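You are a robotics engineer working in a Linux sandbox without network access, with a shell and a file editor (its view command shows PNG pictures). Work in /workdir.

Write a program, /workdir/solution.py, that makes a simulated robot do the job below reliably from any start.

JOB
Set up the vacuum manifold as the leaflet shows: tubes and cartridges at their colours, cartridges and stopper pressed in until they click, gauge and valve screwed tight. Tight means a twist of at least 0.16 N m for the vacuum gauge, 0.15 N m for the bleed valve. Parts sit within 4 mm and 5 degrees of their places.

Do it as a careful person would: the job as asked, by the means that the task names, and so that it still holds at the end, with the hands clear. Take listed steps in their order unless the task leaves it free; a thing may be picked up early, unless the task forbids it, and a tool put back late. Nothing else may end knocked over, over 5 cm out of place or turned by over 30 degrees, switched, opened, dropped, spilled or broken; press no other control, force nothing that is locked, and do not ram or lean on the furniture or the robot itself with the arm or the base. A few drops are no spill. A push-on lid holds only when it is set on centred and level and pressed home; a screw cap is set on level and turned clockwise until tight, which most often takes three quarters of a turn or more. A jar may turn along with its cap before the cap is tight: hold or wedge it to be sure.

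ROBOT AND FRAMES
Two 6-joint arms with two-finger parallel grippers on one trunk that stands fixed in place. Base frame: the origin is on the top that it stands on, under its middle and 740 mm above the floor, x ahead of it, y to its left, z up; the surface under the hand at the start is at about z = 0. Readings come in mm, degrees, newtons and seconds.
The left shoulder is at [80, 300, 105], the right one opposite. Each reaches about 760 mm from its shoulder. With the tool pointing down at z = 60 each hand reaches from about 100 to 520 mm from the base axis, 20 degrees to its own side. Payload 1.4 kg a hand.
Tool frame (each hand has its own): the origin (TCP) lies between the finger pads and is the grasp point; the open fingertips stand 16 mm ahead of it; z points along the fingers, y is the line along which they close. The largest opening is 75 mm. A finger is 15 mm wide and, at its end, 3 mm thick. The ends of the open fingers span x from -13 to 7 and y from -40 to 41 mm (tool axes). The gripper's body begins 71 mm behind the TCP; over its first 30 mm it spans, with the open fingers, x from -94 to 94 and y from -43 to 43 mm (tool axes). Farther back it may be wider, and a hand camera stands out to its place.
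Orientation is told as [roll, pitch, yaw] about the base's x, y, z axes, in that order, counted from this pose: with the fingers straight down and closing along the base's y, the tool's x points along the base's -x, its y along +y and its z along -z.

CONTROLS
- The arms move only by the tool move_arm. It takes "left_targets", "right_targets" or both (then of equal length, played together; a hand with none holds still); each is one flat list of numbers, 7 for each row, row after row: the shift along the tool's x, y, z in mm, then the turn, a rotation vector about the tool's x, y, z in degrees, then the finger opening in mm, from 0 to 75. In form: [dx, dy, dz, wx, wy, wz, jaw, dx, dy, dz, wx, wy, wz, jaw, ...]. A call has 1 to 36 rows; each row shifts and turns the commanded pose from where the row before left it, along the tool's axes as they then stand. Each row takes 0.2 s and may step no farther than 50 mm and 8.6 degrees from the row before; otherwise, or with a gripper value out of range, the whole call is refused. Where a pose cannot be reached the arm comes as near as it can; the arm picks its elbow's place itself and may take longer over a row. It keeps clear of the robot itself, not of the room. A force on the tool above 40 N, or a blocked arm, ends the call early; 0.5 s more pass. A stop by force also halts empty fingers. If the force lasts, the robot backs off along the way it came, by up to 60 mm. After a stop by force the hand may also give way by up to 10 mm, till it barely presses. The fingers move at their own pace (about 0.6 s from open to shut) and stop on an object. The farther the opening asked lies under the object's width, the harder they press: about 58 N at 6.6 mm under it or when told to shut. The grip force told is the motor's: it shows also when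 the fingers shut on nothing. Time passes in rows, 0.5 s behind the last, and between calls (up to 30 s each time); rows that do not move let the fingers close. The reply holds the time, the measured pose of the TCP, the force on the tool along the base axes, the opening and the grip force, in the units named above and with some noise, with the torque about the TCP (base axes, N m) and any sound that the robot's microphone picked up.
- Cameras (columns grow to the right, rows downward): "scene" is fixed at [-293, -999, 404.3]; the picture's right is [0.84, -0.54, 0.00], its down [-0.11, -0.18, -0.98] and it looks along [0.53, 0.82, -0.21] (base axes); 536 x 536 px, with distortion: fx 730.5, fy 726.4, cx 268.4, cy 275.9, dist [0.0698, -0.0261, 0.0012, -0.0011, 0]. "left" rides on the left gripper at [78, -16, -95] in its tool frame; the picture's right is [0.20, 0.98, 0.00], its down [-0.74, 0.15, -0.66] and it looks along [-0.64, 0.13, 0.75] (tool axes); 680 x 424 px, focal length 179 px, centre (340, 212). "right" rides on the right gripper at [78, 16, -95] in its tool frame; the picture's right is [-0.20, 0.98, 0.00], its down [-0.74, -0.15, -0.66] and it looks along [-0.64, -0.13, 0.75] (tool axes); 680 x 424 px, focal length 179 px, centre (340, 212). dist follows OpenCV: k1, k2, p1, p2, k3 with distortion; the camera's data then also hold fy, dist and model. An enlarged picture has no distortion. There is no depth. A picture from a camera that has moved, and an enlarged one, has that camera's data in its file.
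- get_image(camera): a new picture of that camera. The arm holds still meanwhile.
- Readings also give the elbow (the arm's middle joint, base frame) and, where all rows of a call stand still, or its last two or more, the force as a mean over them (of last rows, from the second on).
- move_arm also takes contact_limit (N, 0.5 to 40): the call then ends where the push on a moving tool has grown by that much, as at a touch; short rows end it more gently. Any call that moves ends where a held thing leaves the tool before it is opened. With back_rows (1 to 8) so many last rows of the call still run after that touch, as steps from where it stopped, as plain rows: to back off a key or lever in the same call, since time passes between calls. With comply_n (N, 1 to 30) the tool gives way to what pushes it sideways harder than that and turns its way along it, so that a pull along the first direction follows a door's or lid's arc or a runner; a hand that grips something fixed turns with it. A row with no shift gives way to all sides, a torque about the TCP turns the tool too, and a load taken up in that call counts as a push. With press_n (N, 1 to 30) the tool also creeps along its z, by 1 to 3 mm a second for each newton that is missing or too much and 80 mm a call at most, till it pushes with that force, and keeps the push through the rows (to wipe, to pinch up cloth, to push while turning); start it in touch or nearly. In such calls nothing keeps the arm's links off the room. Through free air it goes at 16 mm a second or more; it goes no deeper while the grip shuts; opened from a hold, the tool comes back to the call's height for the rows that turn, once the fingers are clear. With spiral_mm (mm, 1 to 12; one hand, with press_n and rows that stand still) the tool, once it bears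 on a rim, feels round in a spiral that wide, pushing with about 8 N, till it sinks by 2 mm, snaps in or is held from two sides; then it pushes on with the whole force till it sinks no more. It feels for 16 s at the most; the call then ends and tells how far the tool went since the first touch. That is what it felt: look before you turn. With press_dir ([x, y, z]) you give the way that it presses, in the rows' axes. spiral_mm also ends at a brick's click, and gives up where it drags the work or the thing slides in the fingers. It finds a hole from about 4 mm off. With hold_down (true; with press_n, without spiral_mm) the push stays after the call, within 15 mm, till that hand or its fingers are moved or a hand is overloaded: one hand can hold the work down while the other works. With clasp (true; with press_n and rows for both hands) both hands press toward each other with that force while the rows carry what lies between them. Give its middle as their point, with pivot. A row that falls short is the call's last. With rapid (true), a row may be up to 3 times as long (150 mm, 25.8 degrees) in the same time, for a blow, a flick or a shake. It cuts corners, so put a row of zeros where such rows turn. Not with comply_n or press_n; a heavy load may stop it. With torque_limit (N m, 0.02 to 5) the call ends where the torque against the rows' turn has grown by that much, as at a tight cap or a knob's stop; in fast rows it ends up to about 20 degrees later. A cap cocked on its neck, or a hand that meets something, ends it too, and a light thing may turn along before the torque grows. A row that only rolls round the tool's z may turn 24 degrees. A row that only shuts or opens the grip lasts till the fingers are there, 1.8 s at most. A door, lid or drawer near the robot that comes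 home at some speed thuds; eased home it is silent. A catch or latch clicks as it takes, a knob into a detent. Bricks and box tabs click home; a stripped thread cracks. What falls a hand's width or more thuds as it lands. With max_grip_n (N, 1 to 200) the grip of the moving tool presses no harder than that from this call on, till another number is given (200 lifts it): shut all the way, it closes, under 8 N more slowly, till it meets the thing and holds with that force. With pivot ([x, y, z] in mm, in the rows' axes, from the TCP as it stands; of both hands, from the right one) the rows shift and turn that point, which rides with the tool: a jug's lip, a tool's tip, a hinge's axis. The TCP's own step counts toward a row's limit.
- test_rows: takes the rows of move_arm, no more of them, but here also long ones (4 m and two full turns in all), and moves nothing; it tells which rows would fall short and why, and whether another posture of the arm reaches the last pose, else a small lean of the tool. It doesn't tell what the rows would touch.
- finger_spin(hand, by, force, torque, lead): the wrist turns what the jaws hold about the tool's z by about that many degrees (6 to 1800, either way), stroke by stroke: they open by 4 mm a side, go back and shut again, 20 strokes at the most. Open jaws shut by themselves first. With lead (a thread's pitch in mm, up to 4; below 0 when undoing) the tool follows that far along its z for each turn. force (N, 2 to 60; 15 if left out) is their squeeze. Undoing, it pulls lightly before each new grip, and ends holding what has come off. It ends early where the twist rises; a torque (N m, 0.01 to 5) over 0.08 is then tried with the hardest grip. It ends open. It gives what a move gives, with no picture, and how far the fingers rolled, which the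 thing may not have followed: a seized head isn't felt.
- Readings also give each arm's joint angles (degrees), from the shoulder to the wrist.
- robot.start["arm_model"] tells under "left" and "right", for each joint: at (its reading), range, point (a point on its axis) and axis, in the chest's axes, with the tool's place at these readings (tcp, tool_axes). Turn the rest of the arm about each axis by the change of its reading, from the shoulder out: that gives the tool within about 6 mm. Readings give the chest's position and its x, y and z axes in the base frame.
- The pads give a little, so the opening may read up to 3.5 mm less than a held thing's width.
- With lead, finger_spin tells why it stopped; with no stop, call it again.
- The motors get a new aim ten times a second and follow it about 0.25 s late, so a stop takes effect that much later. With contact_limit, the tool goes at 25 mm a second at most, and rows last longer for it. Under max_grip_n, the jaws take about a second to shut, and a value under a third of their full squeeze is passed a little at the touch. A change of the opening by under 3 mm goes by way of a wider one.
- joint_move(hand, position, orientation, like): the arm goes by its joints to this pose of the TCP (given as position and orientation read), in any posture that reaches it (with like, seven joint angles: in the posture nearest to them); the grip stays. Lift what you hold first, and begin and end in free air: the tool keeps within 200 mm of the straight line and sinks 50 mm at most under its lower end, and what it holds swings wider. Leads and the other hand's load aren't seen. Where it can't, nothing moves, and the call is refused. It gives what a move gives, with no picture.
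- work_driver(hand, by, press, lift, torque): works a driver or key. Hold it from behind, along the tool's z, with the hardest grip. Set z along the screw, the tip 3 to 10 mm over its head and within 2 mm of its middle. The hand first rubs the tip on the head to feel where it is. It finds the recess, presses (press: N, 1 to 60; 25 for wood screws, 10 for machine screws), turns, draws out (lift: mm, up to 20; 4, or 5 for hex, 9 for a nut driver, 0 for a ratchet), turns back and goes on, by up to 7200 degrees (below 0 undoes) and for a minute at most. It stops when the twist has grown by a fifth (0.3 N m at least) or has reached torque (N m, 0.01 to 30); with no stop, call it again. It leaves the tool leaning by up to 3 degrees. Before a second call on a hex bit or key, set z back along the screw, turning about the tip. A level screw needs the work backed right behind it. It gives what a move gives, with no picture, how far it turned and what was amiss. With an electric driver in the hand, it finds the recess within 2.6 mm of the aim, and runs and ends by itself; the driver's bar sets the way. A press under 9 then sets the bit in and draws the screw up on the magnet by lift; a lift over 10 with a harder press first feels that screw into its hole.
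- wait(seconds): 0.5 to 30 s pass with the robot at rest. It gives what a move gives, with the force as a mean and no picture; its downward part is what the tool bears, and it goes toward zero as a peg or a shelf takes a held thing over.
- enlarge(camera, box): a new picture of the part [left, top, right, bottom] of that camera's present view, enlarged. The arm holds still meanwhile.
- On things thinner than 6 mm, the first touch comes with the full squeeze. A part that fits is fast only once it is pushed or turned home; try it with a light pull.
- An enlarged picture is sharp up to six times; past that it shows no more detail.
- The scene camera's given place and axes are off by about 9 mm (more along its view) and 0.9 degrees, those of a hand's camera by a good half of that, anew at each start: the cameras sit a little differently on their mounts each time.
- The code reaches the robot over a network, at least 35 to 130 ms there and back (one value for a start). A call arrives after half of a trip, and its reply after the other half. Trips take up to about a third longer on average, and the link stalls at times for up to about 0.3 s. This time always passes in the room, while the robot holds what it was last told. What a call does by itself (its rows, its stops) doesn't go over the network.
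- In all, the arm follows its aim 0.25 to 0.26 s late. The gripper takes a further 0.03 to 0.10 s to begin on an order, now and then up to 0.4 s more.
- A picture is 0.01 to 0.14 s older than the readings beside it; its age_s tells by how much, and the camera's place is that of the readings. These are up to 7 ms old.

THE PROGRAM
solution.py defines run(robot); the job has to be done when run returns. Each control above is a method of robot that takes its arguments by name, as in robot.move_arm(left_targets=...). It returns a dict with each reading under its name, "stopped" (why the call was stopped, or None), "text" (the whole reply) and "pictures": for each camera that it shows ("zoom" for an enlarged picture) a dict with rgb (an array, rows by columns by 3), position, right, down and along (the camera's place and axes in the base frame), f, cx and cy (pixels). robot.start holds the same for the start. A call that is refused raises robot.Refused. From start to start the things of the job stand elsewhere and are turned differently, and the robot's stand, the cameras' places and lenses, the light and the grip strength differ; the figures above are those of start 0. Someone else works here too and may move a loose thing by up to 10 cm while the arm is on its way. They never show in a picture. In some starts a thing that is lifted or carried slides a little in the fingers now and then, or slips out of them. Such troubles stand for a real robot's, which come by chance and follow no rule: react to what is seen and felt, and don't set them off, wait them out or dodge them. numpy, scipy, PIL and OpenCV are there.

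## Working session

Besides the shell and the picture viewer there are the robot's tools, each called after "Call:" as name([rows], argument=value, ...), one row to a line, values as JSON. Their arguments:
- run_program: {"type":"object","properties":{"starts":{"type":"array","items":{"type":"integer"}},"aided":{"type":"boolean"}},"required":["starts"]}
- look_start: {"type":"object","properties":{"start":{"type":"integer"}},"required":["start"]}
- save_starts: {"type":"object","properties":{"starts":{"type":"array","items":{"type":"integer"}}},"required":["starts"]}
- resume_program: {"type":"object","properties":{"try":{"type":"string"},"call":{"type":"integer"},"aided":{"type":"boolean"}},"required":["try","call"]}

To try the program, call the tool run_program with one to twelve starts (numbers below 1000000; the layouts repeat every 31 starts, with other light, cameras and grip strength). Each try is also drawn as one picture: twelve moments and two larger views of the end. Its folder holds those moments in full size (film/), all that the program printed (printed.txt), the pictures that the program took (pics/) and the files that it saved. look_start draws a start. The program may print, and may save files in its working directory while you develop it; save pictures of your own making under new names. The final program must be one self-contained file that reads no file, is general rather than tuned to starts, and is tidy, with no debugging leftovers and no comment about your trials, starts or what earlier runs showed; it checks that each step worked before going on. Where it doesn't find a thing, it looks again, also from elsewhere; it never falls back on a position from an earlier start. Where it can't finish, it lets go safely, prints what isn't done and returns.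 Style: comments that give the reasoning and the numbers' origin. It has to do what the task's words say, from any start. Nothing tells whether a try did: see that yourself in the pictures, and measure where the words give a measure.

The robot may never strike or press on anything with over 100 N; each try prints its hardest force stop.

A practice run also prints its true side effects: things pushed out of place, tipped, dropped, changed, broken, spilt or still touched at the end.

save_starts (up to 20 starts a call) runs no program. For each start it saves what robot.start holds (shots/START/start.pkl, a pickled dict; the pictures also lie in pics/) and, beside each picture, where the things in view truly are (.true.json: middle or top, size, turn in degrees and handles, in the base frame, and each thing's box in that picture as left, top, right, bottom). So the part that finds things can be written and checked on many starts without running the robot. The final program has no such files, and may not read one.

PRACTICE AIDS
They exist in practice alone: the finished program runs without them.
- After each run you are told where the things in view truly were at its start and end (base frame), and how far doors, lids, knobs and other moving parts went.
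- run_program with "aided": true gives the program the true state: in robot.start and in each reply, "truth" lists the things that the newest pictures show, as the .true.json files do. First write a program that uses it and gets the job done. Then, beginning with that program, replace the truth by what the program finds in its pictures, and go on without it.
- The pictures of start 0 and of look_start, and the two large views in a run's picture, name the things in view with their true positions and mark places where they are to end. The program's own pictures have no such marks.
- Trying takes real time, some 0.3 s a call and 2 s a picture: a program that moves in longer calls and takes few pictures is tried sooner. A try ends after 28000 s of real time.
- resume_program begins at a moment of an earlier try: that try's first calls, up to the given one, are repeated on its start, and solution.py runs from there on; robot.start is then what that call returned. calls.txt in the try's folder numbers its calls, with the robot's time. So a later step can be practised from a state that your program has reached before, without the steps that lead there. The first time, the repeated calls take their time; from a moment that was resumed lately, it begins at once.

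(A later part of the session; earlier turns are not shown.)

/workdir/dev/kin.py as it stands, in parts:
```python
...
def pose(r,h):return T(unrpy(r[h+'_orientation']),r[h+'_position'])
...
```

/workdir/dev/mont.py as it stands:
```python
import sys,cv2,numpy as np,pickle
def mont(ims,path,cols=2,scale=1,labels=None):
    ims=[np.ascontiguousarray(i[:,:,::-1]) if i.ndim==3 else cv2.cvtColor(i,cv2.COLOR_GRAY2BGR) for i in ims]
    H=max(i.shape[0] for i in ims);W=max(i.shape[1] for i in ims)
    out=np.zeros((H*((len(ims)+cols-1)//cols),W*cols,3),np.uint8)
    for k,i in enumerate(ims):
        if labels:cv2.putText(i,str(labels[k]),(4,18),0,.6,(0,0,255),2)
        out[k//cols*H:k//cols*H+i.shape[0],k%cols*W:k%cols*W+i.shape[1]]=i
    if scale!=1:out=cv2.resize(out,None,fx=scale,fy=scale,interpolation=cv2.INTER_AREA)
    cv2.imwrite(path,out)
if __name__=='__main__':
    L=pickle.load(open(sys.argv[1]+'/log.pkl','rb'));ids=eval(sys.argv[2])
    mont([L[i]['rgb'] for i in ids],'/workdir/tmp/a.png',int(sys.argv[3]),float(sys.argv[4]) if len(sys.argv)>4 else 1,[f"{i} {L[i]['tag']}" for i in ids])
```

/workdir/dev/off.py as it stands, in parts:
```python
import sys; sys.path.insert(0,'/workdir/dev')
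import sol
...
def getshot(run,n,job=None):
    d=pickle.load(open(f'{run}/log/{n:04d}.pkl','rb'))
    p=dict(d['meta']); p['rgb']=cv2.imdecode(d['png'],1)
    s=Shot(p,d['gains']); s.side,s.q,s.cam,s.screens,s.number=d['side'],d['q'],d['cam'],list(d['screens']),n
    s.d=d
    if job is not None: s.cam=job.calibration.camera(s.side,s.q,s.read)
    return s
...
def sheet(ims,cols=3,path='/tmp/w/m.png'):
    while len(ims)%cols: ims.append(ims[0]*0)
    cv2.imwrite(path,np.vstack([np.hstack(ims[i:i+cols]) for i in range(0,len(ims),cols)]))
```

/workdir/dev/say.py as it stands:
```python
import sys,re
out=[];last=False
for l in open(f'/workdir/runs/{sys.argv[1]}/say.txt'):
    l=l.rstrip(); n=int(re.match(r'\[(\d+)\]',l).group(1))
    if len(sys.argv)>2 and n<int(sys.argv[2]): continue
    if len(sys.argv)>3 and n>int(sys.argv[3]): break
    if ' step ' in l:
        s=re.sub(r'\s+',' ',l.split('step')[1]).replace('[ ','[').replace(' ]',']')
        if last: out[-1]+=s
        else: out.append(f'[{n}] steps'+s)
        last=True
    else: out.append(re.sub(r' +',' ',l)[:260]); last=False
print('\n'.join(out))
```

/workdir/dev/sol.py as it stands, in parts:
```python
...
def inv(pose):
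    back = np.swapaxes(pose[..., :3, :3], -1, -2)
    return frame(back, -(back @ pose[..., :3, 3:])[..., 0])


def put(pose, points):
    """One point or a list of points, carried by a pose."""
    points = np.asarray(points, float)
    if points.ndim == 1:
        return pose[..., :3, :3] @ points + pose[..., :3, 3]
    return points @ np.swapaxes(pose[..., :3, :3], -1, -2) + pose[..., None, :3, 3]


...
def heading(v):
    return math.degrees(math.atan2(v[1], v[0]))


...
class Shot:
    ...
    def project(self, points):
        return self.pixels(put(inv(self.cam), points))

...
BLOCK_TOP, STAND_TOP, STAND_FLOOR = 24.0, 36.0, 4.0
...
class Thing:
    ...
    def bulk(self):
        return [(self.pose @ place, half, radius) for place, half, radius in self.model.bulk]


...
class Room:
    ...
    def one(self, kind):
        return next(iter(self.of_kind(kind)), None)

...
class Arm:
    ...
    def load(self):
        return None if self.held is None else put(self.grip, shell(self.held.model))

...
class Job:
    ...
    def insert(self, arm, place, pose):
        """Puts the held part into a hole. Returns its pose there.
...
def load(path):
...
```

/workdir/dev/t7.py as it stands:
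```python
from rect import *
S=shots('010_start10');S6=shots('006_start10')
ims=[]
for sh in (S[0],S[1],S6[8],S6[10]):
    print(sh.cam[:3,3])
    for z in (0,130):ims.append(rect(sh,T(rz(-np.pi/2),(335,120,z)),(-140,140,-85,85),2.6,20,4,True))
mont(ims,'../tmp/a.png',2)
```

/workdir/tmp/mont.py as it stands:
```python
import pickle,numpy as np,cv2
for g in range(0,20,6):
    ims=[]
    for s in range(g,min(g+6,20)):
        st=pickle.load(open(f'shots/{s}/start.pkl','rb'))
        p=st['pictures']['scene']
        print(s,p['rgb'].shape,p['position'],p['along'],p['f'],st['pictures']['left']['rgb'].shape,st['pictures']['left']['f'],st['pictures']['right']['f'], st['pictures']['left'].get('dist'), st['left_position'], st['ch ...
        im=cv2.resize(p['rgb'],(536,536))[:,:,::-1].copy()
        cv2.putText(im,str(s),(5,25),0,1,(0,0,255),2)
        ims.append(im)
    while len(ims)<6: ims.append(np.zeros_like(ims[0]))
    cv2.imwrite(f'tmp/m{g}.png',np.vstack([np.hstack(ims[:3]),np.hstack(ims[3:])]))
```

View /tmp/w/m.png

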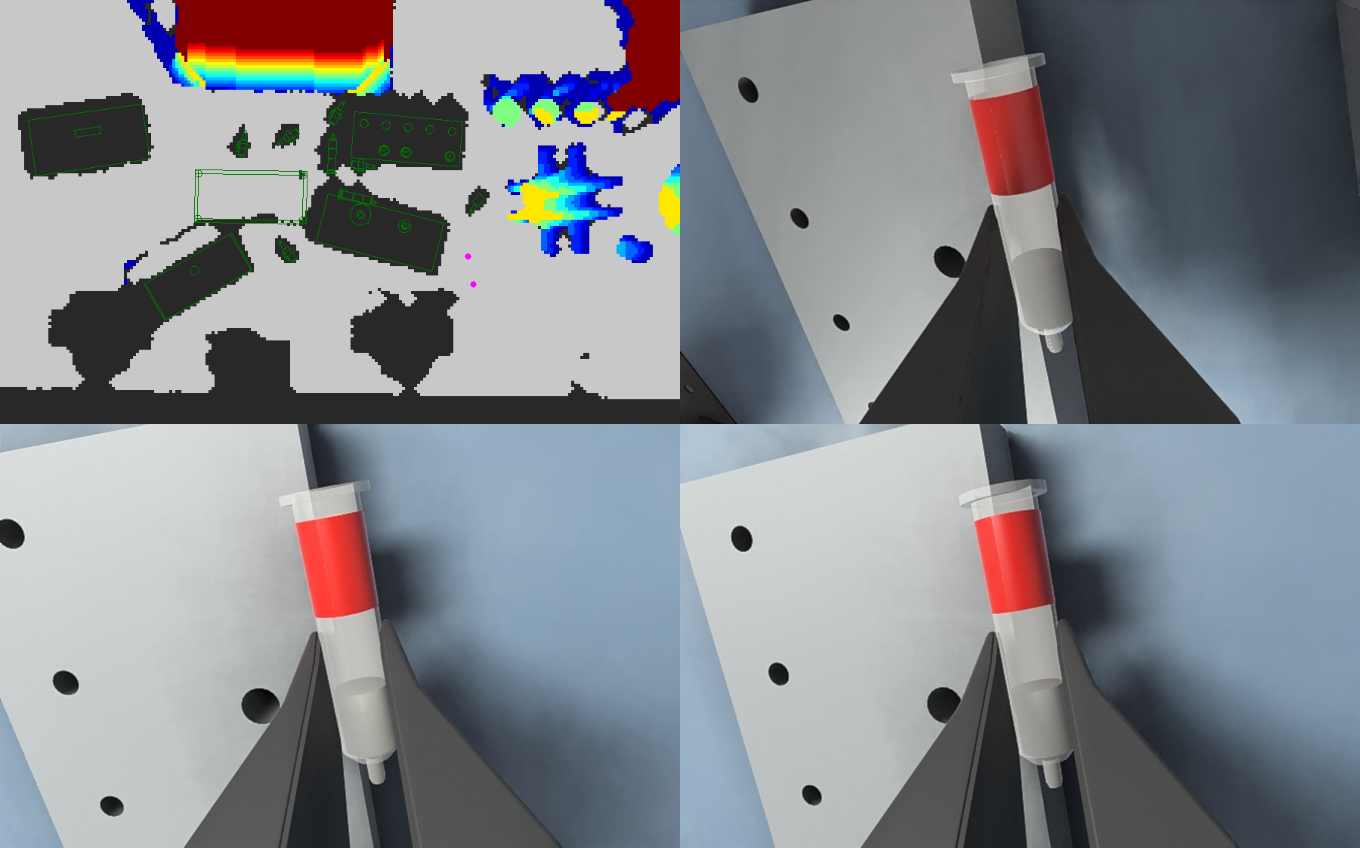

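```bash
cd /workdir; cat /tmp/w/t7.py; python3 /tmp/w/t7.py 031_start8 block | cut -c1-150; python3 /tmp/w/t7.py 031_start8 cross | cut -c1-150; grep -n "block" runs/031_start8/say.txt | cut -c1-140 | tail -22; grep -n "command off\|F \[" runs/031_start8/say.txt | grep -v snap | cut -c1-200 | head -30
```

```text
import sys,pickle,glob
run=sys.argv[1]; key=sys.argv[2]; last=None
import numpy as np
for f in sorted(glob.glob(f'/workdir/runs/{run}/log/*.pkl')):
    d=pickle.load(open(f,'rb'))
    for t in d['truth'] or []:
        if key in t['name']:
            v=np.r_[t['centre'],t['yaw']]
            if last is None or abs(v-last).max()>0.9: print(f[-8:-4],t['name'],v,t.get('tilt')); last=v
3:[10]   fit 7 block g0.85 n302 p0.00 [ 274.8 -252.7   11.2]
6:[18]   fit 14 block g0.94 n255 p0.00 [ 263.1 -238.3   -7.3]
12:[51]   fit 41 block g0.91 n462 p0.00 [ 259.1 -247.4    2.2]
19:[86]   fit 68 block g0.80 n454 p0.00 [ 250.5 -250.1   -1.2]
27:[106]   fit 83 block g0.79 n462 p0.00 [ 251.6 -251.2    0.8]
47:[119]   fit 90 block g0.79 n422 p0.00 [ 250.1 -250.1   -0.9]
334:[370]   fit 156 block g0.90 n387 p0.00 [ 250.3 -250.9    0.6]
386:[422]   fit 164 block g1.00 n254 p0.00 [ 250.7 -250.8    1.2]
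362:[391]    stroke 30 Tz 0.08 F [-5.   3.   3.7] [-1.2 -1.2  3.4] 40.9 26.6
365:[395]    stroke 150 Tz 0.07 F [-5.6  1.5 -0.7] [1.1 0.2 0.3] 40.5 24.5
368:[399]    stroke 269 Tz 0.12 F [-4.9  1.6  0.3] [ 0.3 -0.6  1.2] 40.9 25.4
369:[401]    stroke 389 Tz 0.07 F [-6.5  2.4  0. ] [ 0.8  0.3 -0. ] 40.9 24.4
370:[403]    stroke 509 Tz 0.09 F [ 2.1 -0.1  7.2] [ 0.5 -1.   0.9] 40.5 24.3
371:[405]    stroke 628 Tz 0.11 F [-4.2  1.1  0.1] [ 0.8 -1.5  0.6] 40.7 24.4
372:[407]    stroke 748 Tz 0.09 F [-6.2  1.8  0.9] [ 0.5 -1.2  0.9] 40.9 24.2
373:[409]    stroke 867 Tz 0.1 F [-6.   1.9  0.4] [ 0.8 -0.9  0.5] 40.7 24.5
374:[411]    stroke 987 Tz 0.13 F [-6.8  1.6 -0.3] [ 0.9 -0.7  0.7] 40.5 23.9
375:[413]    [603s l torqu0.24 max_g24] F [ 2.9 -1.4  2.4] T [0.09, -0.07, -0.14] e [1.  0.1 0.6] [ 0.1 -0.3 27.7] w 40.9 stopped in row 16 (left hand): the torque grew by the amount asked; the comman
376:[413]    stroke 1079 Tz -0.14 F [ 2.9 -1.4  2.4] [ 1.6 -0.9  0.7] 40.9 24.8
431:[455]    stroke 30 Tz 0.03 F [-3.6 -4.9 -0.9] [0.2 0.6 2.3] 24.8 30.9
434:[459]    stroke 154 Tz 0.12 F [-2.8 -5.1 -0.4] [0.3 1.5 1.7] 24.8 30.4
437:[463]    stroke 278 Tz 0.1 F [ 1.4 -0.3  1. ] [-0.   1.7  1.1] 24.8 30.4
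438:[465]    stroke 403 Tz 0.08 F [-3.  -4.9 -0.3] [1.4 1.  2.9] 25.0 34.1
439:[467]    stroke 527 Tz 0.07 F [-3.3 -5.8 -0.7] [1.7 0.7 2.8] 24.8 29.9
440:[469]    stroke 651 Tz 0.08 F [-3.6 -5.   0.5] [0.8 1.3 2.6] 25.0 30.3
441:[471]    stroke 776 Tz 0.08 F [-3.5 -4.3 -1.1] [2.  0.5 3.5] 24.8 30.4
442:[473]    stroke 900 Tz 0.09 F [-3.6 -5.  -0.2] [2.  0.3 3.7] 24.8 30.1
443:[475]    stroke 1024 Tz 0.08 F [-2.6 -4.7  0.1] [1.5 1.4 3.8] 24.6 30.5
444:[477]    [737s r torqu0.24 max_g37] F [-3.5 -1.2 -3.2] T [0.01, -0.09, -0.16] e [ 1.4 -1.7  5.3] [-1.8 -3.5 65.6] w 24.8 stopped in row 11 (right hand): the torque grew by the amount asked; the co
445:[477]    stroke 1083 Tz -0.16 F [-3.5 -1.2 -3.2] [0.8 1.5 4.3] 24.8 30.7
1117:[990]    command off [10.1 16.2 -6.7]
1122:[993]    command off [11.  -8.9 -3.6]
```

View /workdir/runs/031_start8/film.png

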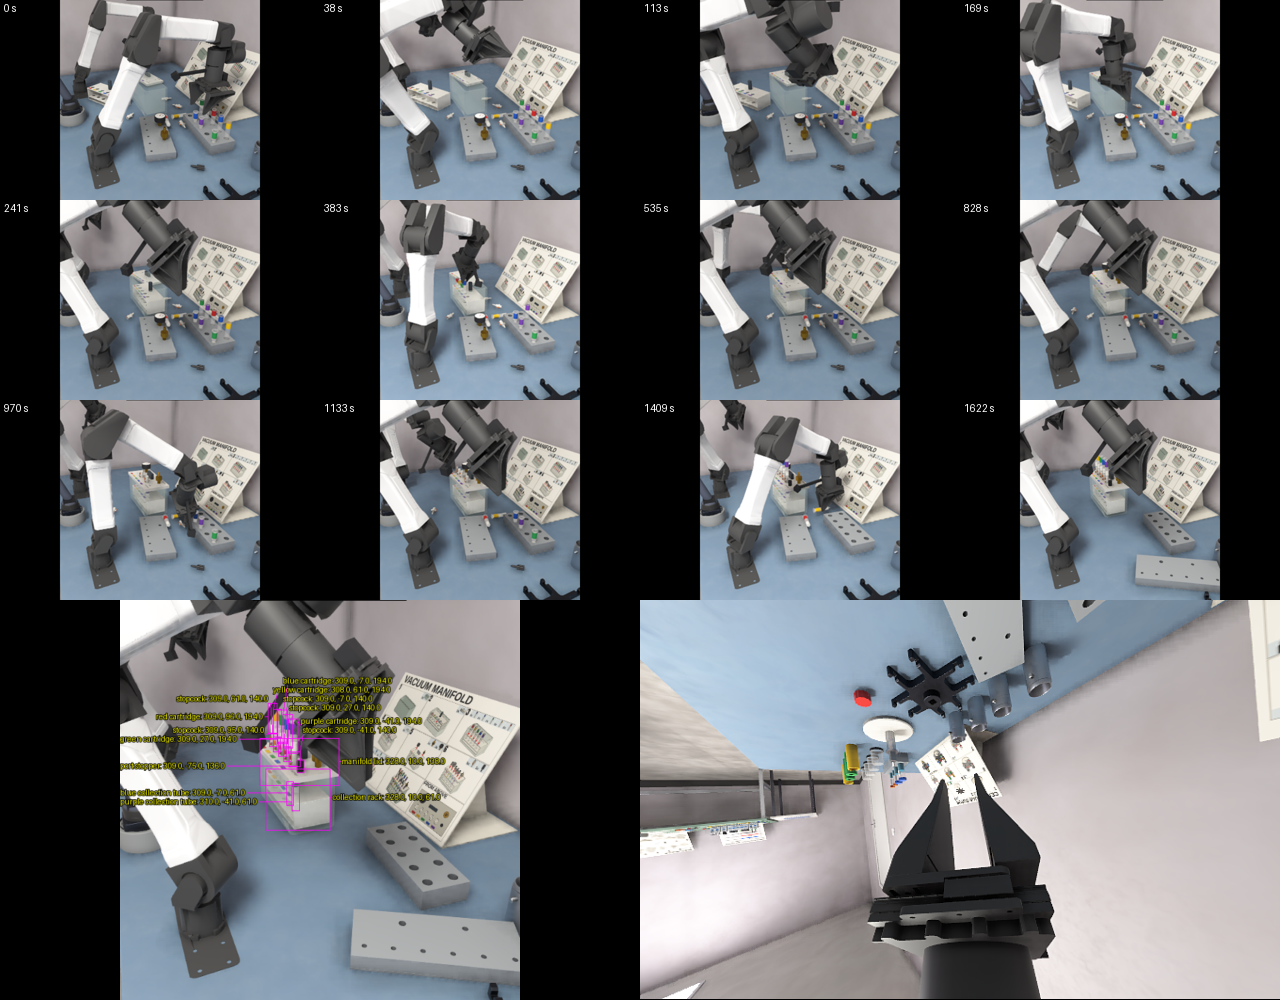

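```bash
cd /workdir; python3 - <<'EOF'
import sys; sys.path.insert(0,'/workdir/dev')
from off import *
job=load('/workdir/runs/031_start8/c977.pkl')[0]
B=job.room.one('block'); print(B.pose[:3,3],heading(B.pose[:3,0]))
ims=[]
for n in (293,302,303,304,305,306,307,308,310):
    s=getshot('/workdir/runs/031_start8',n); im=np.ascontiguousarray(s.rgb[...,::-1])
    P=put(B.pose,np.array([(x,y,BLOCK_TOP) for x,y in((-1,-1),(1,-1),(1,1),(-1,1))])*(*B.model.bulk[0][1][:2],1))
    for a,b in zip(P,np.roll(P,1,0)):
        L=a+np.linspace(0,1,80)[:,None]*(b-a); ok=put(inv(s.cam),L)[:,2]>10
        for p in s.project(L[ok]):
            if abs(p).max()<3000: cv2.circle(im,tuple(int(v) for v in p),2,(0,255,0),-1)
    cv2.putText(im,str(n),(4,24),0,.9,(0,255,255),2); ims.append(cv2.resize(im,(476,297)))
sheet(ims,3)
EOF
sed -n '986,1001p' runs/031_start8/calls.txt; ls runs/031_start8/film runs/031_start8 | head -40
```

```text
[ 251.3 -250.9    0.6] -104.00064377355794
986 1484.2 s move_arm
987 1485.2 s move_arm
988 1485.2 s enlarge
989 1486.5 s move_arm
990 1490.8 s move_arm
991 1490.9 s enlarge
992 1492.0 s move_arm
993 1494.0 s move_arm
994 1494.1 s enlarge
995 1495.3 s move_arm
996 1496.5 s move_arm
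997 1505.0 s move_arm
998 1506.2 s move_arm
999 1506.2 s enlarge
1000 1508.9 s move_arm
1001 1509.6 s move_arm
runs/031_start8:
c1006.pkl
c1025.pkl
c1031.pkl
c212.pkl
c243.pkl
c274.pkl
c305.pkl
c419.pkl
c503.pkl
c517.pkl
c535.pkl
c562.pkl
c577.pkl
c604.pkl
c618.pkl
c638.pkl
c666.pkl
c680.pkl
c698.pkl
c726.pkl
c741.pkl
c763.pkl
c791.pkl
c819.pkl
c835.pkl
c876.pkl
c903.pkl
c930.pkl
c950.pkl
c976.pkl
c977.pkl
calls.txt
cartridge.pkl
cocks.pkl
end.pkl
film
film.png
fit
found.pkl
```

View /tmp/w/m.png

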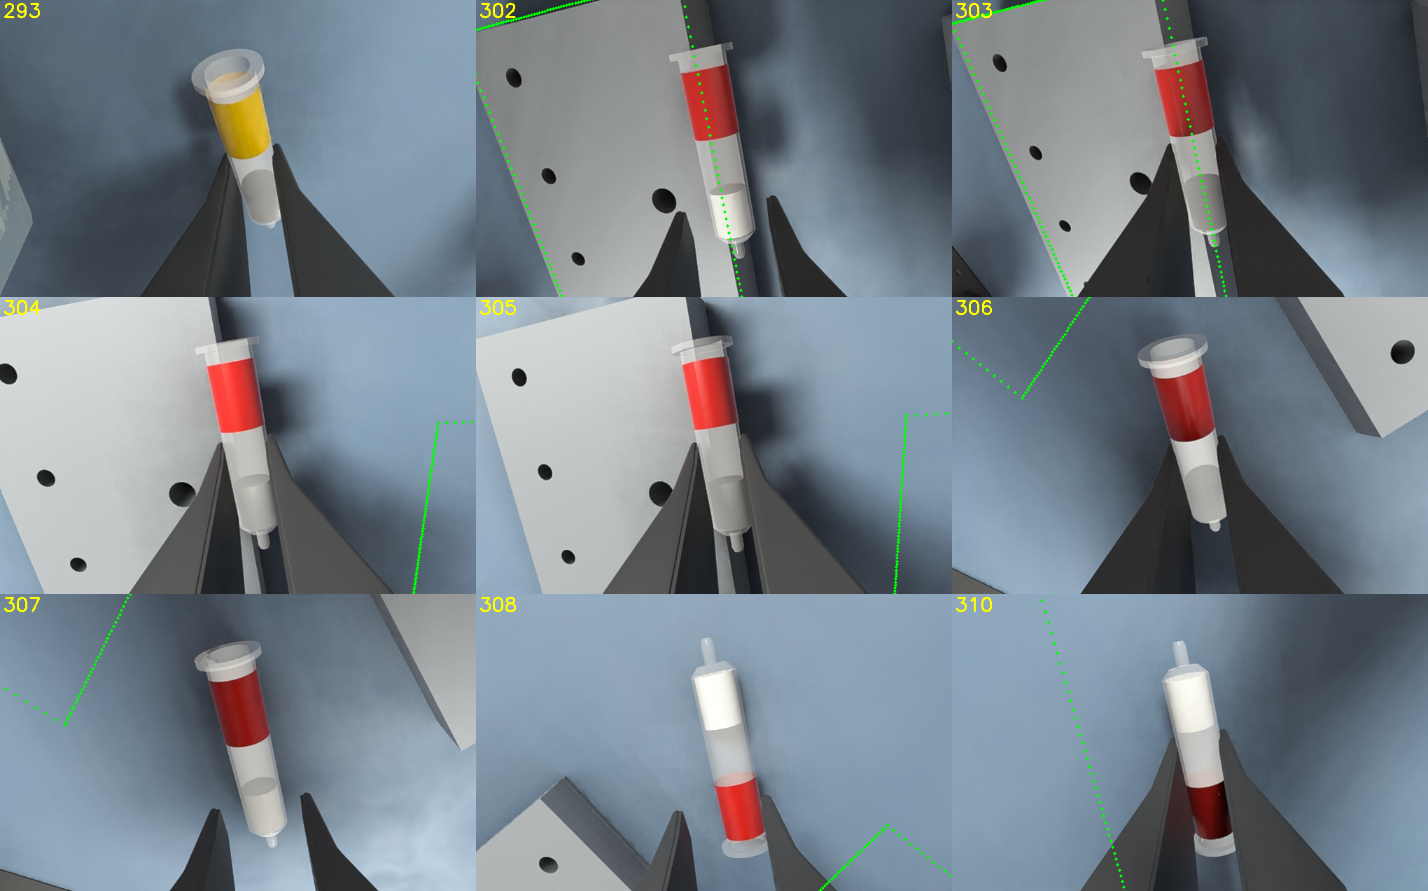

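```bash
cd /workdir; grep -n "gauge\|seed" runs/031_start12/say.txt | cut -c1-130 | head -70; python3 /tmp/w/t7.py 031_start12 gauge
```

```text
46:[116]   fit 87 ('gauge', None) g0.25 n265 p0.65 [ 300.2 -126.2   16.6]
47:[116] seed white [471.  11.  10.] 9
50:[118] seed yellow [450.  -9.  10.] 9
53:[120] seed white [169. -21.  10.] 8
55:[122] seed white [  97. -108.   10.] 7
57:[125] seed black [ 352. -115.   10.] 5
60:[127]   fit 92 ('gauge', None) g0.57 n270 p0.65 [383.5 -97.    2.9]
61:[127]   fit 92 ('gauge', None) g0.39 n279 p0.65 [ 355.3 -109.1   20.4]
66:[129]   fit 93 ('gauge', None) g0.46 n262 p0.65 [ 327.5 -120.1    1.2]
67:[129]   fit 93 ('gauge', None) g0.29 n252 p0.65 [333.3 -69.9  20.3]
68:[129]   fit 92 propped ('gauge', None) g0.56 n527 p0.65 [ 325.4 -117.8    3.1]
69:[129]   fit 93 propped ('gauge', None) g0.56 n527 p0.65 [ 325.4 -117.8    3.1]
70:[129] seed yellow [ 335. -117.   10.] 5
75:[132] seed yellow [ 346. -185.   10.] 5
77:[133] seed white [ 532. -202.   10.] 4
79:[135] seed white [ 364. -101.   10.] 4
84:[139] seed black [ 532. -408.   10.] 4
87:[141]   fit 100 ('gauge', None) g0.35 n381 p0.65 [ 546.6 -427.3   21.1]
88:[141]   fit 100 ('gauge', None) g0.33 n357 p0.65 [ 492.1 -386.3   21.3]
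89:[141] seed black [ 518. -691.   10.] 3
91:[143]   fit 101 ('gauge', None) g0.39 n246 p0.65 [ 534.1 -668.2    4.5]
92:[143] seed black [ 534. -598.   10.] 3
93:[145] seed black [ 536. -503.   10.] 3
94:[147] seed white [ 505. -595.   10.] 3
96:[149] seed black [ 331. -857.   10.] 3
97:[151] seed white [ 357. -370.   10.] 3
99:[153] seed green [ 463. -117.   47.] 2
101:[157] seed white [ 365. -144.   10.] 2
107:[160] seed white [ 507. -502.   10.] 2
109:[162] seed black [ 541. -434.   10.] 2
110:[163] seed black [ 144. -330.   10.] 2
111:[165]   fit 113 ('gauge', None) g0.24 n284 p0.65 [ 175.5 -312.1   19.1]
112:[165]   fit 113 ('gauge', None) g0.23 n298 p0.65 [  97.3 -320.9   21.1]
113:[165] seed white [ 141. -340.   10.] 2
115:[167] seed black [ 241. -299.   10.] 2
116:[169]   fit 115 ('gauge', None) g0.55 n266 p0.65 [ 246.8 -265.3   18.9]
117:[169]   fit 115 ('gauge', None) g0.45 n319 p0.65 [ 251.9 -320.9   45.6]
118:[171]   fit 116 ('gauge', None) g0.47 n214 p0.65 [ 232.3 -260.1   19.2]
119:[171]   fit 116 ('gauge', None) g0.25 n281 p0.65 [ 239.5 -298.2   28.6]
120:[171]   fit 115 propped ('gauge', None) g0.44 n578 p0.65 [ 228.7 -328.8    5.3]
121:[171]   fit 116 propped ('gauge', None) g0.44 n578 p0.65 [ 228.7 -328.8    5.3]
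122:[171] seed black [173. 682.  10.] 1
123:[173]   fit 117 ('gauge', None) g0.24 n318 p0.65 [146.  653.8  20.7]
124:[173] seed black [ 540. -531.   10.] 1
125:[175] seed black [ 551. -589.   10.] 1
126:[177] seed black [ 555. -497.   10.] 1
127:[180] seed black [424. 677.  10.] 1
128:[182] seed black [609. 401.  10.] 1
129:[184]   fit 122 ('gauge', None) g0.38 n322 p0.65 [574.7 435.5  21.9]
130:[184] seed black [ 350. -839.   10.] 1
131:[187] seed black [ 722. -488.   10.] 1
132:[189] seed black [590. 393.  10.] 1
148:[255]   fit 176 ('gauge', None) g0.17 n264 p0.65 [ 299.6 -125.8   14.7]
151:[258]   fit 178 ('gauge', None) g0.13 n276 p0.65 [ 299.8 -126.2   14.9]
152:[258] seed black [368. 680.  10.] 1
153:[260]   fit 179 ('gauge', None) g0.35 n355 p0.65 [353.8 650.9   2.7]
154:[262]   fit 180 ('gauge', None) g0.31 n301 p0.65 [390.  647.5   2.2]
155:[262]   fit 179 propped ('gauge', None) g0.31 n654 p0.65 [353.6 656.6  -7.2]
156:[262]   fit 180 propped ('gauge', None) g0.31 n654 p0.65 [353.6 656.6  -7.2]
177:[333]   fit 238 ('gauge', None) g0.18 n210 p0.65 [ 300.5 -125.8   19.1]
180:[336]   fit 240 ('gauge', None) g0.15 n288 p0.65 [ 300.  -126.3   14.2]
183:[339]   fit 242 ('gauge', None) g0.09 n221 p0.65 [ 299.4 -126.1   13.9]
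184:[339] seed black [ 528. -523.   10.] 2
185:[343]   fit 244 ('gauge', None) g0.31 n279 p0.65 [ 512.3 -572.7   20.3]
186:[343]   fit 243 propped ('gauge', None) g0.42 n440 p0.65 [ 509.2 -480.8   23.6]
187:[343]   fit 244 propped ('gauge', None) g0.42 n440 p0.65 [ 509.2 -480.8   23.6]
188:[345]   fit 244 propped ('gauge', None) g0.24 n505 p0.65 [ 495.  -535.5   11.8]
189:[345]   fit 245 propped ('gauge', None) g0.24 n505 p0.65 [ 495.  -535.5   11.8]
190:[345] seed black [ 606. -531.   10.] 1
191:[351] seed black [ 608. -422.   10.] 1
```

```bash
cd /workdir; grep -n "plan stopper" runs/031_start1/say.txt runs/031_start3/say.txt | cut -c1-140; python3 dev/say.py 031_start1 745 870 | grep -v "residual\|grip changed\|held stopper" | cut -c1-200 | head -75
```

```text
runs/031_start1/say.txt:728:[690] plan stopper 8.6 hops 2 right slant 83 w 14.8 23.8 first 0.7
runs/031_start1/say.txt:749:[710] plan stopper 1.5 hops 1 left slant -42 w 14.8 23.8 first 0.5
runs/031_start1/say.txt:998:[905] plan stopper 3.9 hops 1 left slant -42 w 14.8 23.8 first 3.0
runs/031_start3/say.txt:857:[778] plan stopper 8.6 hops 2 right slant -80 w 14.8 23.8 first 0.5
runs/031_start3/say.txt:878:[798] plan stopper 1.6 hops 1 left slant -42 w 14.8 23.8 first 0.5
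runs/031_start3/say.txt:1034:[919] plan stopper 5.2 hops 1 left slant 62 w 14.8 23.8 first 0.5
[745] steps [-0.3 -0. 0.3] [-0.7 0.1 0.6]
[747] push 3 [-1.1 1. -4.1] [-2. 2.1 3.5] False
[748] push 4.5 [-0.2 1.6 -3.2] [-3.9 2.1 10. ] False
[749] push 6.5 [ 0.6 2.5 -3.9] [-4.6 -3.7 15.1] False
[750] push 9 [ 1.1 3.5 -5.2] [-9.2 -3.8 20.4] False
[750] BLOCKED
[752] steps [-0.8 -0.6 -0.6] [-0.3 0.3 0.7]
[754] fit 232 aim lid g0.96 n97 p0.00 [326.6 111.2 114.8]
[754] aim changed [-0.5 1.8 -0.2]
[755] steps [1. 0.6 -0.5] [-0.1 0. 0.3] [-0. -0.1 0.8] [0.6 -0.1 1.3] [0.3 0.3 1.8] [0.4 -0.2 1.8]
[761] push 3 [-0.5 -0. -3.7] [0.8 0. 2.2] False
[762] push 4.5 [-0.1 0.6 -3.1] [-4.1 1.3 9.4] False
[763] push 6.5 [ 0.5 1.3 -4.1] [-4.3 -3.5 15.9] False
[763] BLOCKED
[765] steps [-0.8 -0.5 -1.3] [-0.2 -0. -1.]
[767] fit 233 aim lid g0.95 n97 p0.00 [326.4 111.1 114.8]
[767] aim changed [-0.8 1.7 -0.3]
[768] steps [-0.3 -0.4 0.8] [0.3 1. 1.5] [0.7 0. -0.5] [0.8 0.6 -0.3] [1.8 0.2 4.1] [4.7 0.5 10.2]
[774] fit 234 contact stopper g0.67 n70 p0.00 [312.7 26.2 126.9]
[774] contact at [ 4.7 0.5 13.2] toward [-0.91, 0.41, 0.0] tilt [-2.5 0.2]
[775] wiggled [ 2.8 1.5 -0.5]
[776] fit 235 contact stopper g0.66 n70 p0.00 [310.7 27.2 126.4]
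[776] contact at [ 2.8 1.5 12.8] toward [-0.91, 0.41, 0.0] tilt [-1.2 -0.4]
[776] BLOCKED
[778] steps [-0.2 0.3 -1.5] [-1.1 -0.1 -0.]
[780] fit 236 aim lid g0.96 n101 p0.00 [326.9 110.1 114.9]
[780] aim changed [ 0.3 0.6 -0.2]
[781] steps [-0. 0.6 -0.4] [-0. -0.5 1.2] [0.2 0.2 0.2] [0.5 -0.4 1.3] [1.2 0.6 4.2] [1.3 2.5 3.6]
[787] push 3 [ 0.1 2.8 -3.6] [-1.1 4.1 2.9] False
[788] push 4.5 [ 0.8 3.2 -3.2] [-4.5 2.1 7.9] False
[789] push 6.5 [ 0.5 3.8 -4. ] [-3.8 2.1 12.2] False
[789] BLOCKED
[791] steps [-0.2 0.4 -0.2] [-0.1 0.6 0.5]
[793] fit 237 aim lid g0.95 n100 p0.00 [326.6 110.4 114.7]
[793] aim changed [-0.6 1. -0.3]
[794] steps [0. -0.2 -0.1] [-0.2 -0.5 1.2] [0.1 0.6 -0.2] [0.9 0.4 -0.1] [2.3 0.7 4.1] [4.7 1.2 10.]
[800] fit 238 contact stopper g0.63 n70 p0.00 [312. 27.7 126.6]
[800] contact at [ 4.7 1.2 13. ] toward [-0.91, 0.42, 0.0] tilt [-2.6 0.1]
[801] wiggled [ 3.4 1.7 -0.4]
[802] fit 239 contact stopper g0.67 n69 p0.00 [310.7 28.2 126.2]
[802] contact at [ 3.4 1.7 12.6] toward [-0.92, 0.39, 0.0] tilt [-1.4 -0.9]
[802] BLOCKED
[804] steps [-0.3 -0.2 -1.2] [-1.3 0.2 0.8]
[806] fit 240 aim lid g0.96 n102 p0.00 [327.2 110.4 114.6]
[806] aim changed [ 0.7 0.9 -0.5]
[807] steps [-0. -0.4 -0.4] [0.4 0.4 0.7] [0.9 0.6 -0.1] [0.5 0.2 0.9] [1.2 0.2 1.4] [1.4 -0.7 2.3]
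[813] push 3 [ 0.5 0.7 -3.3] [-0.5 2.4 5.6] False
[814] push 4.5 [ 1.2 1.3 -2.5] [-2.1 -4.2 10.5] False
[815] push 6.5 [ 1.9 2.3 -3.5] [-4.7 -0.2 13.4] False
[816] push 9 [ 2.3 3.4 -5.1] [-7.5 -1.8 21. ] False
[816] BLOCKED
[818] steps [-0. 0.4 1.] [-0.2 0. -0.2]
[820] fit 241 aim lid g0.96 n98 p0.00 [326.9 110.7 114.8]
[820] aim changed [-0.3 1.3 -0.2]
[821] steps [-0.3 0.2 -0.5] [0.1 -0.1 -0.6] [0.4 0.2 1.] [0.2 0.3 1.4] [1.4 0.7 4.2] [4.3 0.9 10.3]
[827] fit 242 contact stopper g0.63 n70 p0.00 [314.1 25.7 127.1]
[827] contact at [ 4.3 0.9 13.3] toward [-0.89, 0.45, 0.0] tilt [-2.3 0.2]
[828] wiggled [ 2.6 1.3 -0.5]
[829] fit 243 contact stopper g0.65 n69 p0.00 [312.4 26. 126.6]
[829] contact at [ 2.6 1.3 12.8] toward [-0.9, 0.43, 0.0] tilt [-1.3 -0.7]
[829] BLOCKED
[830] TROUBLE the stopper does not go into its hole
[833] steps [-0. -0.1 1.9] [0.3 0.1 0.4] [-0.3 -0.1 0.5] [-0.8 -0.8 -0.4]
[839] fit 245 stopper g0.92 n108 p0.87 [391. 626. 7.]
[839] moved by [-3.3 -5.3 -0.4] tilt 3.7
[839] left stopper [-4.1 -6.2 -0.4]
[839] CHECKPOINT c839
[839] plan stopcock 11.2 hops 2 right slant 127 w 22 31.0 first 2.6
[842] lever [ 0.6 -0.4] yaw 65.6
[842] fit 246 stopcock g0.89 n203 p0.73 [ 497.3 -312.6 6.2]
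[842] moved by [-1.3 0.6 -0.2] tilt 0.6
[843] steps [-1.2 0.2 -1.9] [-0.8 -0.2 0.5] [0.3 -0.9 0.5] [-0.4 0.6 0.6] [0.5 -0.4 -0.4]
[848] closed 21.2 of 22 grip 58.7
[850] fit 247 held stopcock g0.79 n152 p0.00 [ 499.1 -313. 16.6]
[852] fit 248 held stopcock g0.80 n152 p0.00 [158.7 -84.3 21.1]
```

```bash
cd /workdir; python3 dev/say.py 031_start1 710 745 | grep -v "residual" | cut -c1-200 | head -45; python3 dev/say.py 031_start1 905 945 | grep -v "residual\|grip changed\|held stopper" | cut -c1-220 | head -30; python3 /tmp/w/t7.py 031_start1 stopper | tail -14
```

```text
[710] fit 225 stopper g0.95 n142 p0.97 [ 400.2 -230.9 6.3]
[710] moved by [-1.4 2.7 -0.6] tilt 0.6
[710] left stopper [-1.4 3. -1.1]
[710] CHECKPOINT c710
[710] plan stopper 1.5 hops 1 left slant -42 w 14.8 23.8 first 0.5
[713] fit 226 stopper g0.85 n106 p0.86 [ 404.8 -237.8 5.4]
[713] moved by [ 4.7 -6.9 -0.9] tilt 1.6
[714] steps [0.7 -0.7 1.6] [1. 1.2 0.1] [-0.8 0.2 -0.9] [-1. 0.6 -0.9] [0.6 -1.1 1.1]
[719] closed 13.3 of 14.8 grip 58.9
[721] fit 227 held stopper g0.70 n63 p0.00 [ 406.2 -239.1 20.3]
[721] grip changed [-1.9 -0. -1. ] [ 0.1 -5.2 0.3] t 0.0 tip [-0. -0.6 4.7]
[723] fit 228 held stopper g0.61 n69 p0.00 [308.3 24. 146.3]
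[723] grip changed [0.4 0.1 0.2] [0.4 0.4 1.1] t 0.0 tip [0.5 0.6 0.2]
[724] fit 229 lid g0.97 n319 p0.00 [327. 109.6 115.3]
[725] steps [0.3 -1.2 -1.] [-1.2 0.6 -0.4]
[727] fit 230 held stopper g0.58 n74 p0.00 [305.3 26.3 140.4]
[727] grip changed [ 0.3 0.1 -0.1] [0.5 0.5 1.3] t 0.0 tip [0.3 0.6 0.3]
[727] fit 230 aim lid g0.96 n101 p0.00 [326.9 109.3 114.9]
[727] aim changed [ 0.1 -0.2 -0.2]
[728] steps [-0.3 -0. -0.3] [0. 0. 1.6] [0.2 0.9 1.] [0.2 0.9 0.2] [0.5 0.5 1.2] [0.2 0.6 0.3]
[734] push 3 [-0.3 1.8 -4.1] [-3.4 1.7 6.1] False
[735] push 4.5 [ 0.3 2.4 -3.4] [-6.9 2.3 8.5] False
[736] push 6.5 [ 0.5 3. -4.2] [-6.9 1.3 13.1] False
[736] BLOCKED
[738] steps [-0.7 -0.2 -0.9] [-0.5 0.2 0.7]
[740] fit 231 held stopper g0.57 n74 p0.00 [305.9 25.8 141.3]
[740] grip changed [ 0.2 0. -0.1] [0.5 0.6 1.2] t 0.0 tip [0.2 0.6 0.3]
[740] fit 231 aim lid g0.96 n97 p0.00 [326.5 110.1 114.8]
[740] aim changed [-0.7 0.7 -0.2]
[741] steps [0.3 0.9 -0.3] [0.2 0.2 0.5] [-0.4 -0.5 -0.] [-0.2 -0.8 0.1] [-0.3 -0. 0.3]
[905] [1324s l ] F [-0.1 0.5 2.1] T [0.02, 0.02, -0.01] e [ 0.8 -1.8 16.8] [ 0.5 0.2 -0.2] w 31.0 left hand out of reach, approached as far as the arm can: row 1 (row 1: the arm would meet the robot's body; short by 8.0 
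[905] TROUBLE the left arm was stopped on its way: out of reach
[905] CHECKPOINT c905
[905] plan stopper 3.9 hops 1 left slant -42 w 14.8 23.8 first 3.0
[907] fit 261 stopper g0.96 n106 p0.67 [390.8 623.2 5.8]
[907] moved by [-0.2 -2.8 -1.1] tilt 2.1
[908] steps [0.5 0.5 0.5] [-1.7 -0.7 -0.1] [-1. 0.4 -1.2] [0. -0.3 0.4] [0.3 -0.1 0.1]
[913] closed 13.3 of 14.8 grip 58.4
[919] fit 264 lid g0.97 n307 p0.00 [327.8 110.9 115. ]
[920] steps [1.4 -0. 0.2] [-0.7 0.7 -0.9]
[922] fit 265 aim lid g0.94 n101 p0.00 [326.9 109.5 115. ]
[922] aim changed [-0. -0.2 0. ]
[923] steps [-1. 0.4 0.5] [0.2 -0.2 0.5] [0. -0.3 0.4] [0.3 -0.2 0.9] [0.5 -0.1 0.8] [0.5 -0.1 1.9]
[929] [1356s l ] F [-4.5 3.8 5.7] T [-0.16, -0.22, -0.01] e [ 6. 1. 14.] [-0.6 -3.8 0.9] w 13.3 heard: snap
[929] push 3 [1.1 2. 1.1] [-4.5 3.8 5.7] True
[930] steps [2.3 1.9 4.]
[933] fit 266 lid g0.81 n386 p0.00 [326.8 109.9 115.3]
[934] fit 267 stopper g0.77 n79 p0.67 [307.7 25.2 114.1]
[934] moved by [0.2 0.6 0.1] tilt 0.1
[934] left stopper [0.2 0.6 0.1]
[934] CHECKPOINT c934
[934] plan stopcock 14.4 hops 2 left slant 138 w 22 31.0 first 6.1
[934] plan stopcock 10.8 hops 2 left slant 0 w 0 28.0 first 3.0
[936] lever [ 1.3 -0.7] yaw 42.4
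[936] fit 268 stopcock g0.95 n196 p0.80 [194.4 114.7 5.8]
[936] moved by [-0.2 1.2 -1.1] tilt 0.4
[937] steps [-0.3 -0. 0.1] [-0.8 0.5 -0.3] [0.1 -0.6 1.8]
[940] [1376s l ] F [-1.1 0.8 2.2] T [0.02, 0.06, 0.0] e [-0.9 -0.2 9.1] [-0. 0.6 0.3] w 28.4 left hand out of reach, approached as far as the arm can: row 1 (row 1: the arm would meet the robot's body; short by 4.0 mm an
[940] TROUBLE the left arm was stopped: out of reach
[941] CHECKPOINT c941
```

```bash
cd /workdir; python3 dev/say.py 031_start3 798 945 | grep -v "residual\|grip changed\|held stopper\|aim\|contact" | cut -c1-200 | head -70; for r in 031_start{0,2,5,8,9,11}; do echo $r; awk '/plan stopper/{p=1} /CHECKPOINT/{p=0} p&&/push|BLOCKED|plan stopper/' runs/$r/say.txt | cut -c1-100; done
```

```text
[798] fit 251 stopper g0.85 n133 p0.89 [ 231.3 -241.6 6.8]
[798] moved by [-1.9 -1.7 -1. ] tilt 1.3
[798] left stopper [-2.4 -1.4 -0.6]
[798] CHECKPOINT c798
[798] plan stopper 1.6 hops 1 left slant -42 w 14.8 23.8 first 0.5
[801] fit 252 stopper g0.68 n106 p0.86 [ 231.9 -242.2 6. ]
[801] moved by [ 0.6 -0.6 -0.8] tilt 0.7
[802] steps [-1.4 0.2 -1.5] [0.1 1.1 -0.3] [0.5 0. 0.7] [1. -1.5 1.3] [0.3 1.1 -0.1]
[807] closed 13.5 of 14.8 grip 55.9
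[812] fit 255 lid g0.98 n295 p0.00 [331.6 206.8 114.9]
[813] steps [0.4 -1.2 -1.] [-1.4 0.4 -0.6]
[816] steps [-0.8 -0. -0.5] [0.6 0.5 -0.1] [0.1 0.3 0.7] [0.1 0.7 0.9] [0.1 0.3 1.1] [1.9 0.5 5.]
[823] wiggled [ -3.4 -0.6 -10.2]
[824] push 3 [-3. -0.6 -7.5] [ 0.5 -0.8 2.5] False
[824] BLOCKED
[826] steps [-0.3 -0.2 -1.4] [-0.3 0.3 -0.4]
[829] steps [0. 0.3 -0.8] [0. -0.6 0.7] [-0.6 -0.4 1.2] [0.2 0.4 1.4] [-0.4 0.8 1.1] [2.1 1.2 5.]
[836] wiggled [-3.2 -0.2 -9.8]
[837] push 3 [-2.3 -0.1 -8.7] [1.1 0.5 2.2] False
[837] BLOCKED
[839] steps [0.3 0.3 -0.8] [-0.2 0.8 -0.3]
[842] steps [-0. -0.4 0.] [-0.5 -0. -0.] [0.5 -0.5 0.] [0.1 -0.3 0.4] [0.9 -0.4 -0.6] [0.3 -1.6 -0.2]
[848] push 3 [-1.1 -1. -6.2] [ 1.9 -1.7 2.2] False
[848] BLOCKED
[850] steps [-0.1 0.1 -1.] [-0.1 0.7 -0.7]
[853] steps [-0.1 0.4 -0.1] [0.6 0.3 1.4] [0.3 -0.1 0.8] [0.3 -0.3 1.] [0.7 0.3 1.2] [2.8 0.9 5.]
[860] wiggled [ 1.7 0.8 -0.8]
[861] BLOCKED
[863] steps [1.6 1.1 0.] [0.4 0.8 -0.1]
[866] steps [-0.2 0.5 -0.7] [0.1 -0.4 0.4] [-0.5 -0.2 0.2] [-0.8 -0.6 0.8] [-1.1 -1.2 0.9] [-0.8 -0.3 0.2]
[872] push 3 [-3.5 -0.1 -8. ] [1. 0.3 1.9] False
[872] BLOCKED
[874] steps [0.2 0.5 -1.9] [-0. 0.5 -0.2]
[877] steps [-0.4 0.4 -0.8] [-0.1 0.4 0.6] [0.9 0. 0.9] [0.7 -0.3 1.3] [-0.2 -0.2 2.] [2.6 -0.1 5.1]
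[884] wiggled [ 2.6 -0.1 -0.9]
[885] BLOCKED
[887] steps [0.8 1.7 -0.6] [-0.3 0.7 0.1]
[890] steps [-0. -1.3 -0.3] [0.1 0.1 0.6] [-0. -0.5 -0.9] [0.1 -0.7 -0.4] [-0.2 -0.1 -0.4] [0.4 -1.8 0.6]
[896] push 3 [-1.6 -1.1 -7.4] [ 1.6 -0.3 2.7] False
[896] BLOCKED
[898] steps [0.1 1.2 -2.8] [-0.2 -0. -0.9]
[901] steps [-0.3 0.4 -0.1] [0.2 -0.3 0.7] [-0.2 0.1 0.3] [0.1 0.1 0.5] [0.4 0.4 0.1] [2.6 1.3 5.5]
[908] wiggled [ 0.9 1.1 -0.9]
[909] BLOCKED
[910] TROUBLE the stopper does not go into its hole
[913] steps [-0.9 1.3 -0.6] [0.2 -0. -0.7] [-0.2 -0.4 -0.7] [-0.2 -0.4 -0.3]
[919] fit 273 stopper g0.91 n108 p0.89 [167.9 560.2 6.5]
[919] moved by [-6.6 -0.6 -0.9] tilt 1.4
[919] left stopper [-6.8 -1. -0.9]
[919] CHECKPOINT c919
[919] plan stopper 5.2 hops 1 left slant 62 w 14.8 23.8 first 0.5
[921] fit 274 stopper g0.88 n144 p1.00 [163.9 559.8 6.4]
[921] moved by [-4.1 -0.5 -0.1] tilt 2.5
[922] steps [1.4 -2. -0.1] [-1.7 1.2 -0.2] [-0.7 -0.7 0.1] [0.2 0.2 -0.3] [-0.9 -0.3 0.1]
[927] closed 13.7 of 14.8 grip 55.8
[933] steps [1. -0.5 -1.2] [-2. 2. -1.5]
[936] steps [-0.3 0.9 -0.8] [0.4 -0. 0.9] [0. 0.1 -0.4] [0.3 -0.5 -0.3] [0.2 -0.6 -0.7] [-0. -1. -0.6]
[942] [1308s l ] F [-0.7 0.8 9.1] T [0.08, 0.19, -0.05] e [ 9.3 -6.2 14.4] [-2.5 -3.5 0.4] w 13.7 heard: snap
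[942] push 3 [ 0.8 -0.7 -3.6] [-0.7 0.8 9.1] True
[943] steps [1.5 -0.7 0.8]
031_start0
[849] plan stopper 5.4 hops 1 right slant 62 w 14.8 23.8 first 0.7
[875]       push 3 [ 1.4 -0.9 -2.8] [-1.8 -0.6  8.9] True
031_start2
[792] plan stopper 8.5 hops 2 right slant -105 w 14.8 23.8 first 0.5
[812] plan stopper 1.5 hops 1 right slant -42 w 14.8 23.8 first 0.5
[835]       push 3 [-1.1  0.4 -1.9] [-4.5 -0.8  5.3] True
031_start5
[703] plan stopper 9.0 hops 2 right slant -92 w 14.8 23.8 first 0.5
[723] plan stopper 2.0 hops 1 right slant -42 w 14.8 23.8 first 0.5
[746]       push 3 [ 0.4  0.5 -2.1] [-2.6 -0.9  9.7] True
031_start8
[741] plan stopper 8.8 hops 2 right slant 83 w 14.8 23.8 first 0.5
[763] plan stopper 1.4 hops 1 right slant -42 w 14.8 23.8 first 0.5
[786]       push 3 [ 0.9 -0.8 -0.7] [-2.   0.2 10.3] True
031_start9
[743] plan stopper 1.4 hops 1 left slant -42 w 14.8 23.8 first 0.5
[766]       push 3 [-1.4 -0.  -1.2] [-2.8  0.   9.8] True
031_start11
[586] plan stopper 16.7 hops 2 right slant 0 w 0 34.0 first 8.8
[772] plan stopper 11.9 hops 2 right slant 0 w 0 30.0 first 4.3
[835] plan stopper 5.3 hops 1 right slant 62 w 14.8 23.8 first 0.6
[858]       push 3 [-0.2  0.  -2.4] [-3.   0.5 11.9] True
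```

```bash
cd /workdir; cat dev/fits.py; ls runs/031_start3/fit | sed -n '/^025[2-9]/p' | tr '\n' ' '; python3 dev/say.py 031_start3 807 826 | cut -c1-170; grep -n "def stopper_model" -A14 src/c_parts.py; python3 - <<'EOF'
import sys; sys.path.insert(0,'/workdir/dev')
from off import *
import glob
ims=[]
for r,pats in(('031_start3',['0252*','0253*held*','0256*held*','0257*','0258*held*','0274*']),('031_start1',['0226*','0227*held*','0230*held*','0231*held*','0234*','0265*held*'])):
    for p in pats:
        f=sorted(glob.glob(f'/workdir/runs/{r}/fit/{p}')); im=cv2.imread(f[0]) if f else np.zeros((424,680,3),'u1')
        ims.append(cv2.resize(im,(510,318)))
sheet(ims,3)
EOF
```

```text
import sys,cv2,glob,numpy as np
run=sys.argv[1]; fs=[]
for a in sys.argv[2:]:
    n,_,key=a.partition(':')
    fs+=[f for f in sorted(glob.glob(f'/workdir/runs/{run}/fit/{int(n):04d}_*')) if key in f.split('/')[-1]]
ims=[cv2.resize(cv2.imread(f),(680,424)) for f in fs]
if len(ims)%2: ims.append(ims[0]*0)
cv2.imwrite('/tmp/w/m.png',np.vstack([np.hstack(ims[i:i+2]) for i in range(0,len(ims),2)]))
0252_stopper.jpg 0253_heldstopper.jpg 0254_heldstopper.jpg 0255_lid.jpg 0256_aimlid.jpg 0256_heldstopper.jpg 0257_contactstopper.jpg 0258_aimlid.jpg 0258_heldstopper.jpg 0259_contactstopper.jpg [807] closed 13.5 of 14.8 grip 55.9
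[809] fit 253 held stopper g0.73 n51 p0.00 [ 242. -253.6 23.2]
[809] grip changed [-8.8 0.2 7.7] [-0. -7. -0.1] t 0.0 tip [ 7.9 -8.4 5.1]
[811] fit 254 held stopper g0.70 n50 p0.00 [311. 120.2 146.2]
[811] grip changed [ 0.5 0.5 -0.3] [-0. 0.1 -0.1] t 0.0 tip [ 0.4 -0.5 0.6]
[812] fit 255 lid g0.98 n295 p0.00 [331.6 206.8 114.9]
[812] residual 3.4
[813] steps [0.4 -1.2 -1.] [-1.4 0.4 -0.6]
[815] fit 256 held stopper g0.67 n49 p0.00 [309. 122.3 140.1]
[815] grip changed [ 0.4 0.2 -0.1] [-0. 0.1 -0. ] t 0.0 tip [ 0.2 -0.1 0.4]
[815] fit 256 aim lid g0.96 n94 p0.00 [331.2 205.9 114.6]
[815] aim changed [-0. -0.5 -0.4]
[816] steps [-0.8 -0. -0.5] [0.6 0.5 -0.1] [0.1 0.3 0.7] [0.1 0.7 0.9] [0.1 0.3 1.1] [1.9 0.5 5.]
[822] fit 257 contact stopper g0.66 n50 p0.00 [313.4 121.6 121.5]
[822] contact at [1.9 0.5 8. ] toward [-0.98, 0.21, 0.0] tilt [-1.2 -0.2]
[823] wiggled [ -3.4 -0.6 -10.2]
[824] push 3 [-3. -0.6 -7.5] [ 0.5 -0.8 2.5] False
[824] BLOCKED
[826] steps [-0.3 -0.2 -1.4]
136:def stopper_model():
137-    m = Model(0.9, layer="dark")
138-    m.cone(0, 4.7, 1.7, 3.2, rims=(1, 0))
139-    m.cone(4.7, 19, 3.2, rims=(0, 0), paint="black")
140-    m.cone(19, 40, 7.4, paint="black")
141-    m.spots(corners((-4, -4, 40), (4, 4, 40)), Z, "black", 1)
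142-    return slim(m, 40, [(7.4, 90, 0)], ("black", 26, 460), (0.0, 0.03))
143-
144-
145-def valve_model():
146-    m = Model(1.0, layer="brass")
147-    m.cone(0, 1.8, 3.0, 3.9, rims=(1, 0))
148-    m.cone(1.8, 10, 3.9, rims=(0, 0))
149-    m.cone(10, 24, 7.0, rims=(1, 0), paint="yellow")
150-    m.cone(24, 41, 12.8, paint="yellow")
```

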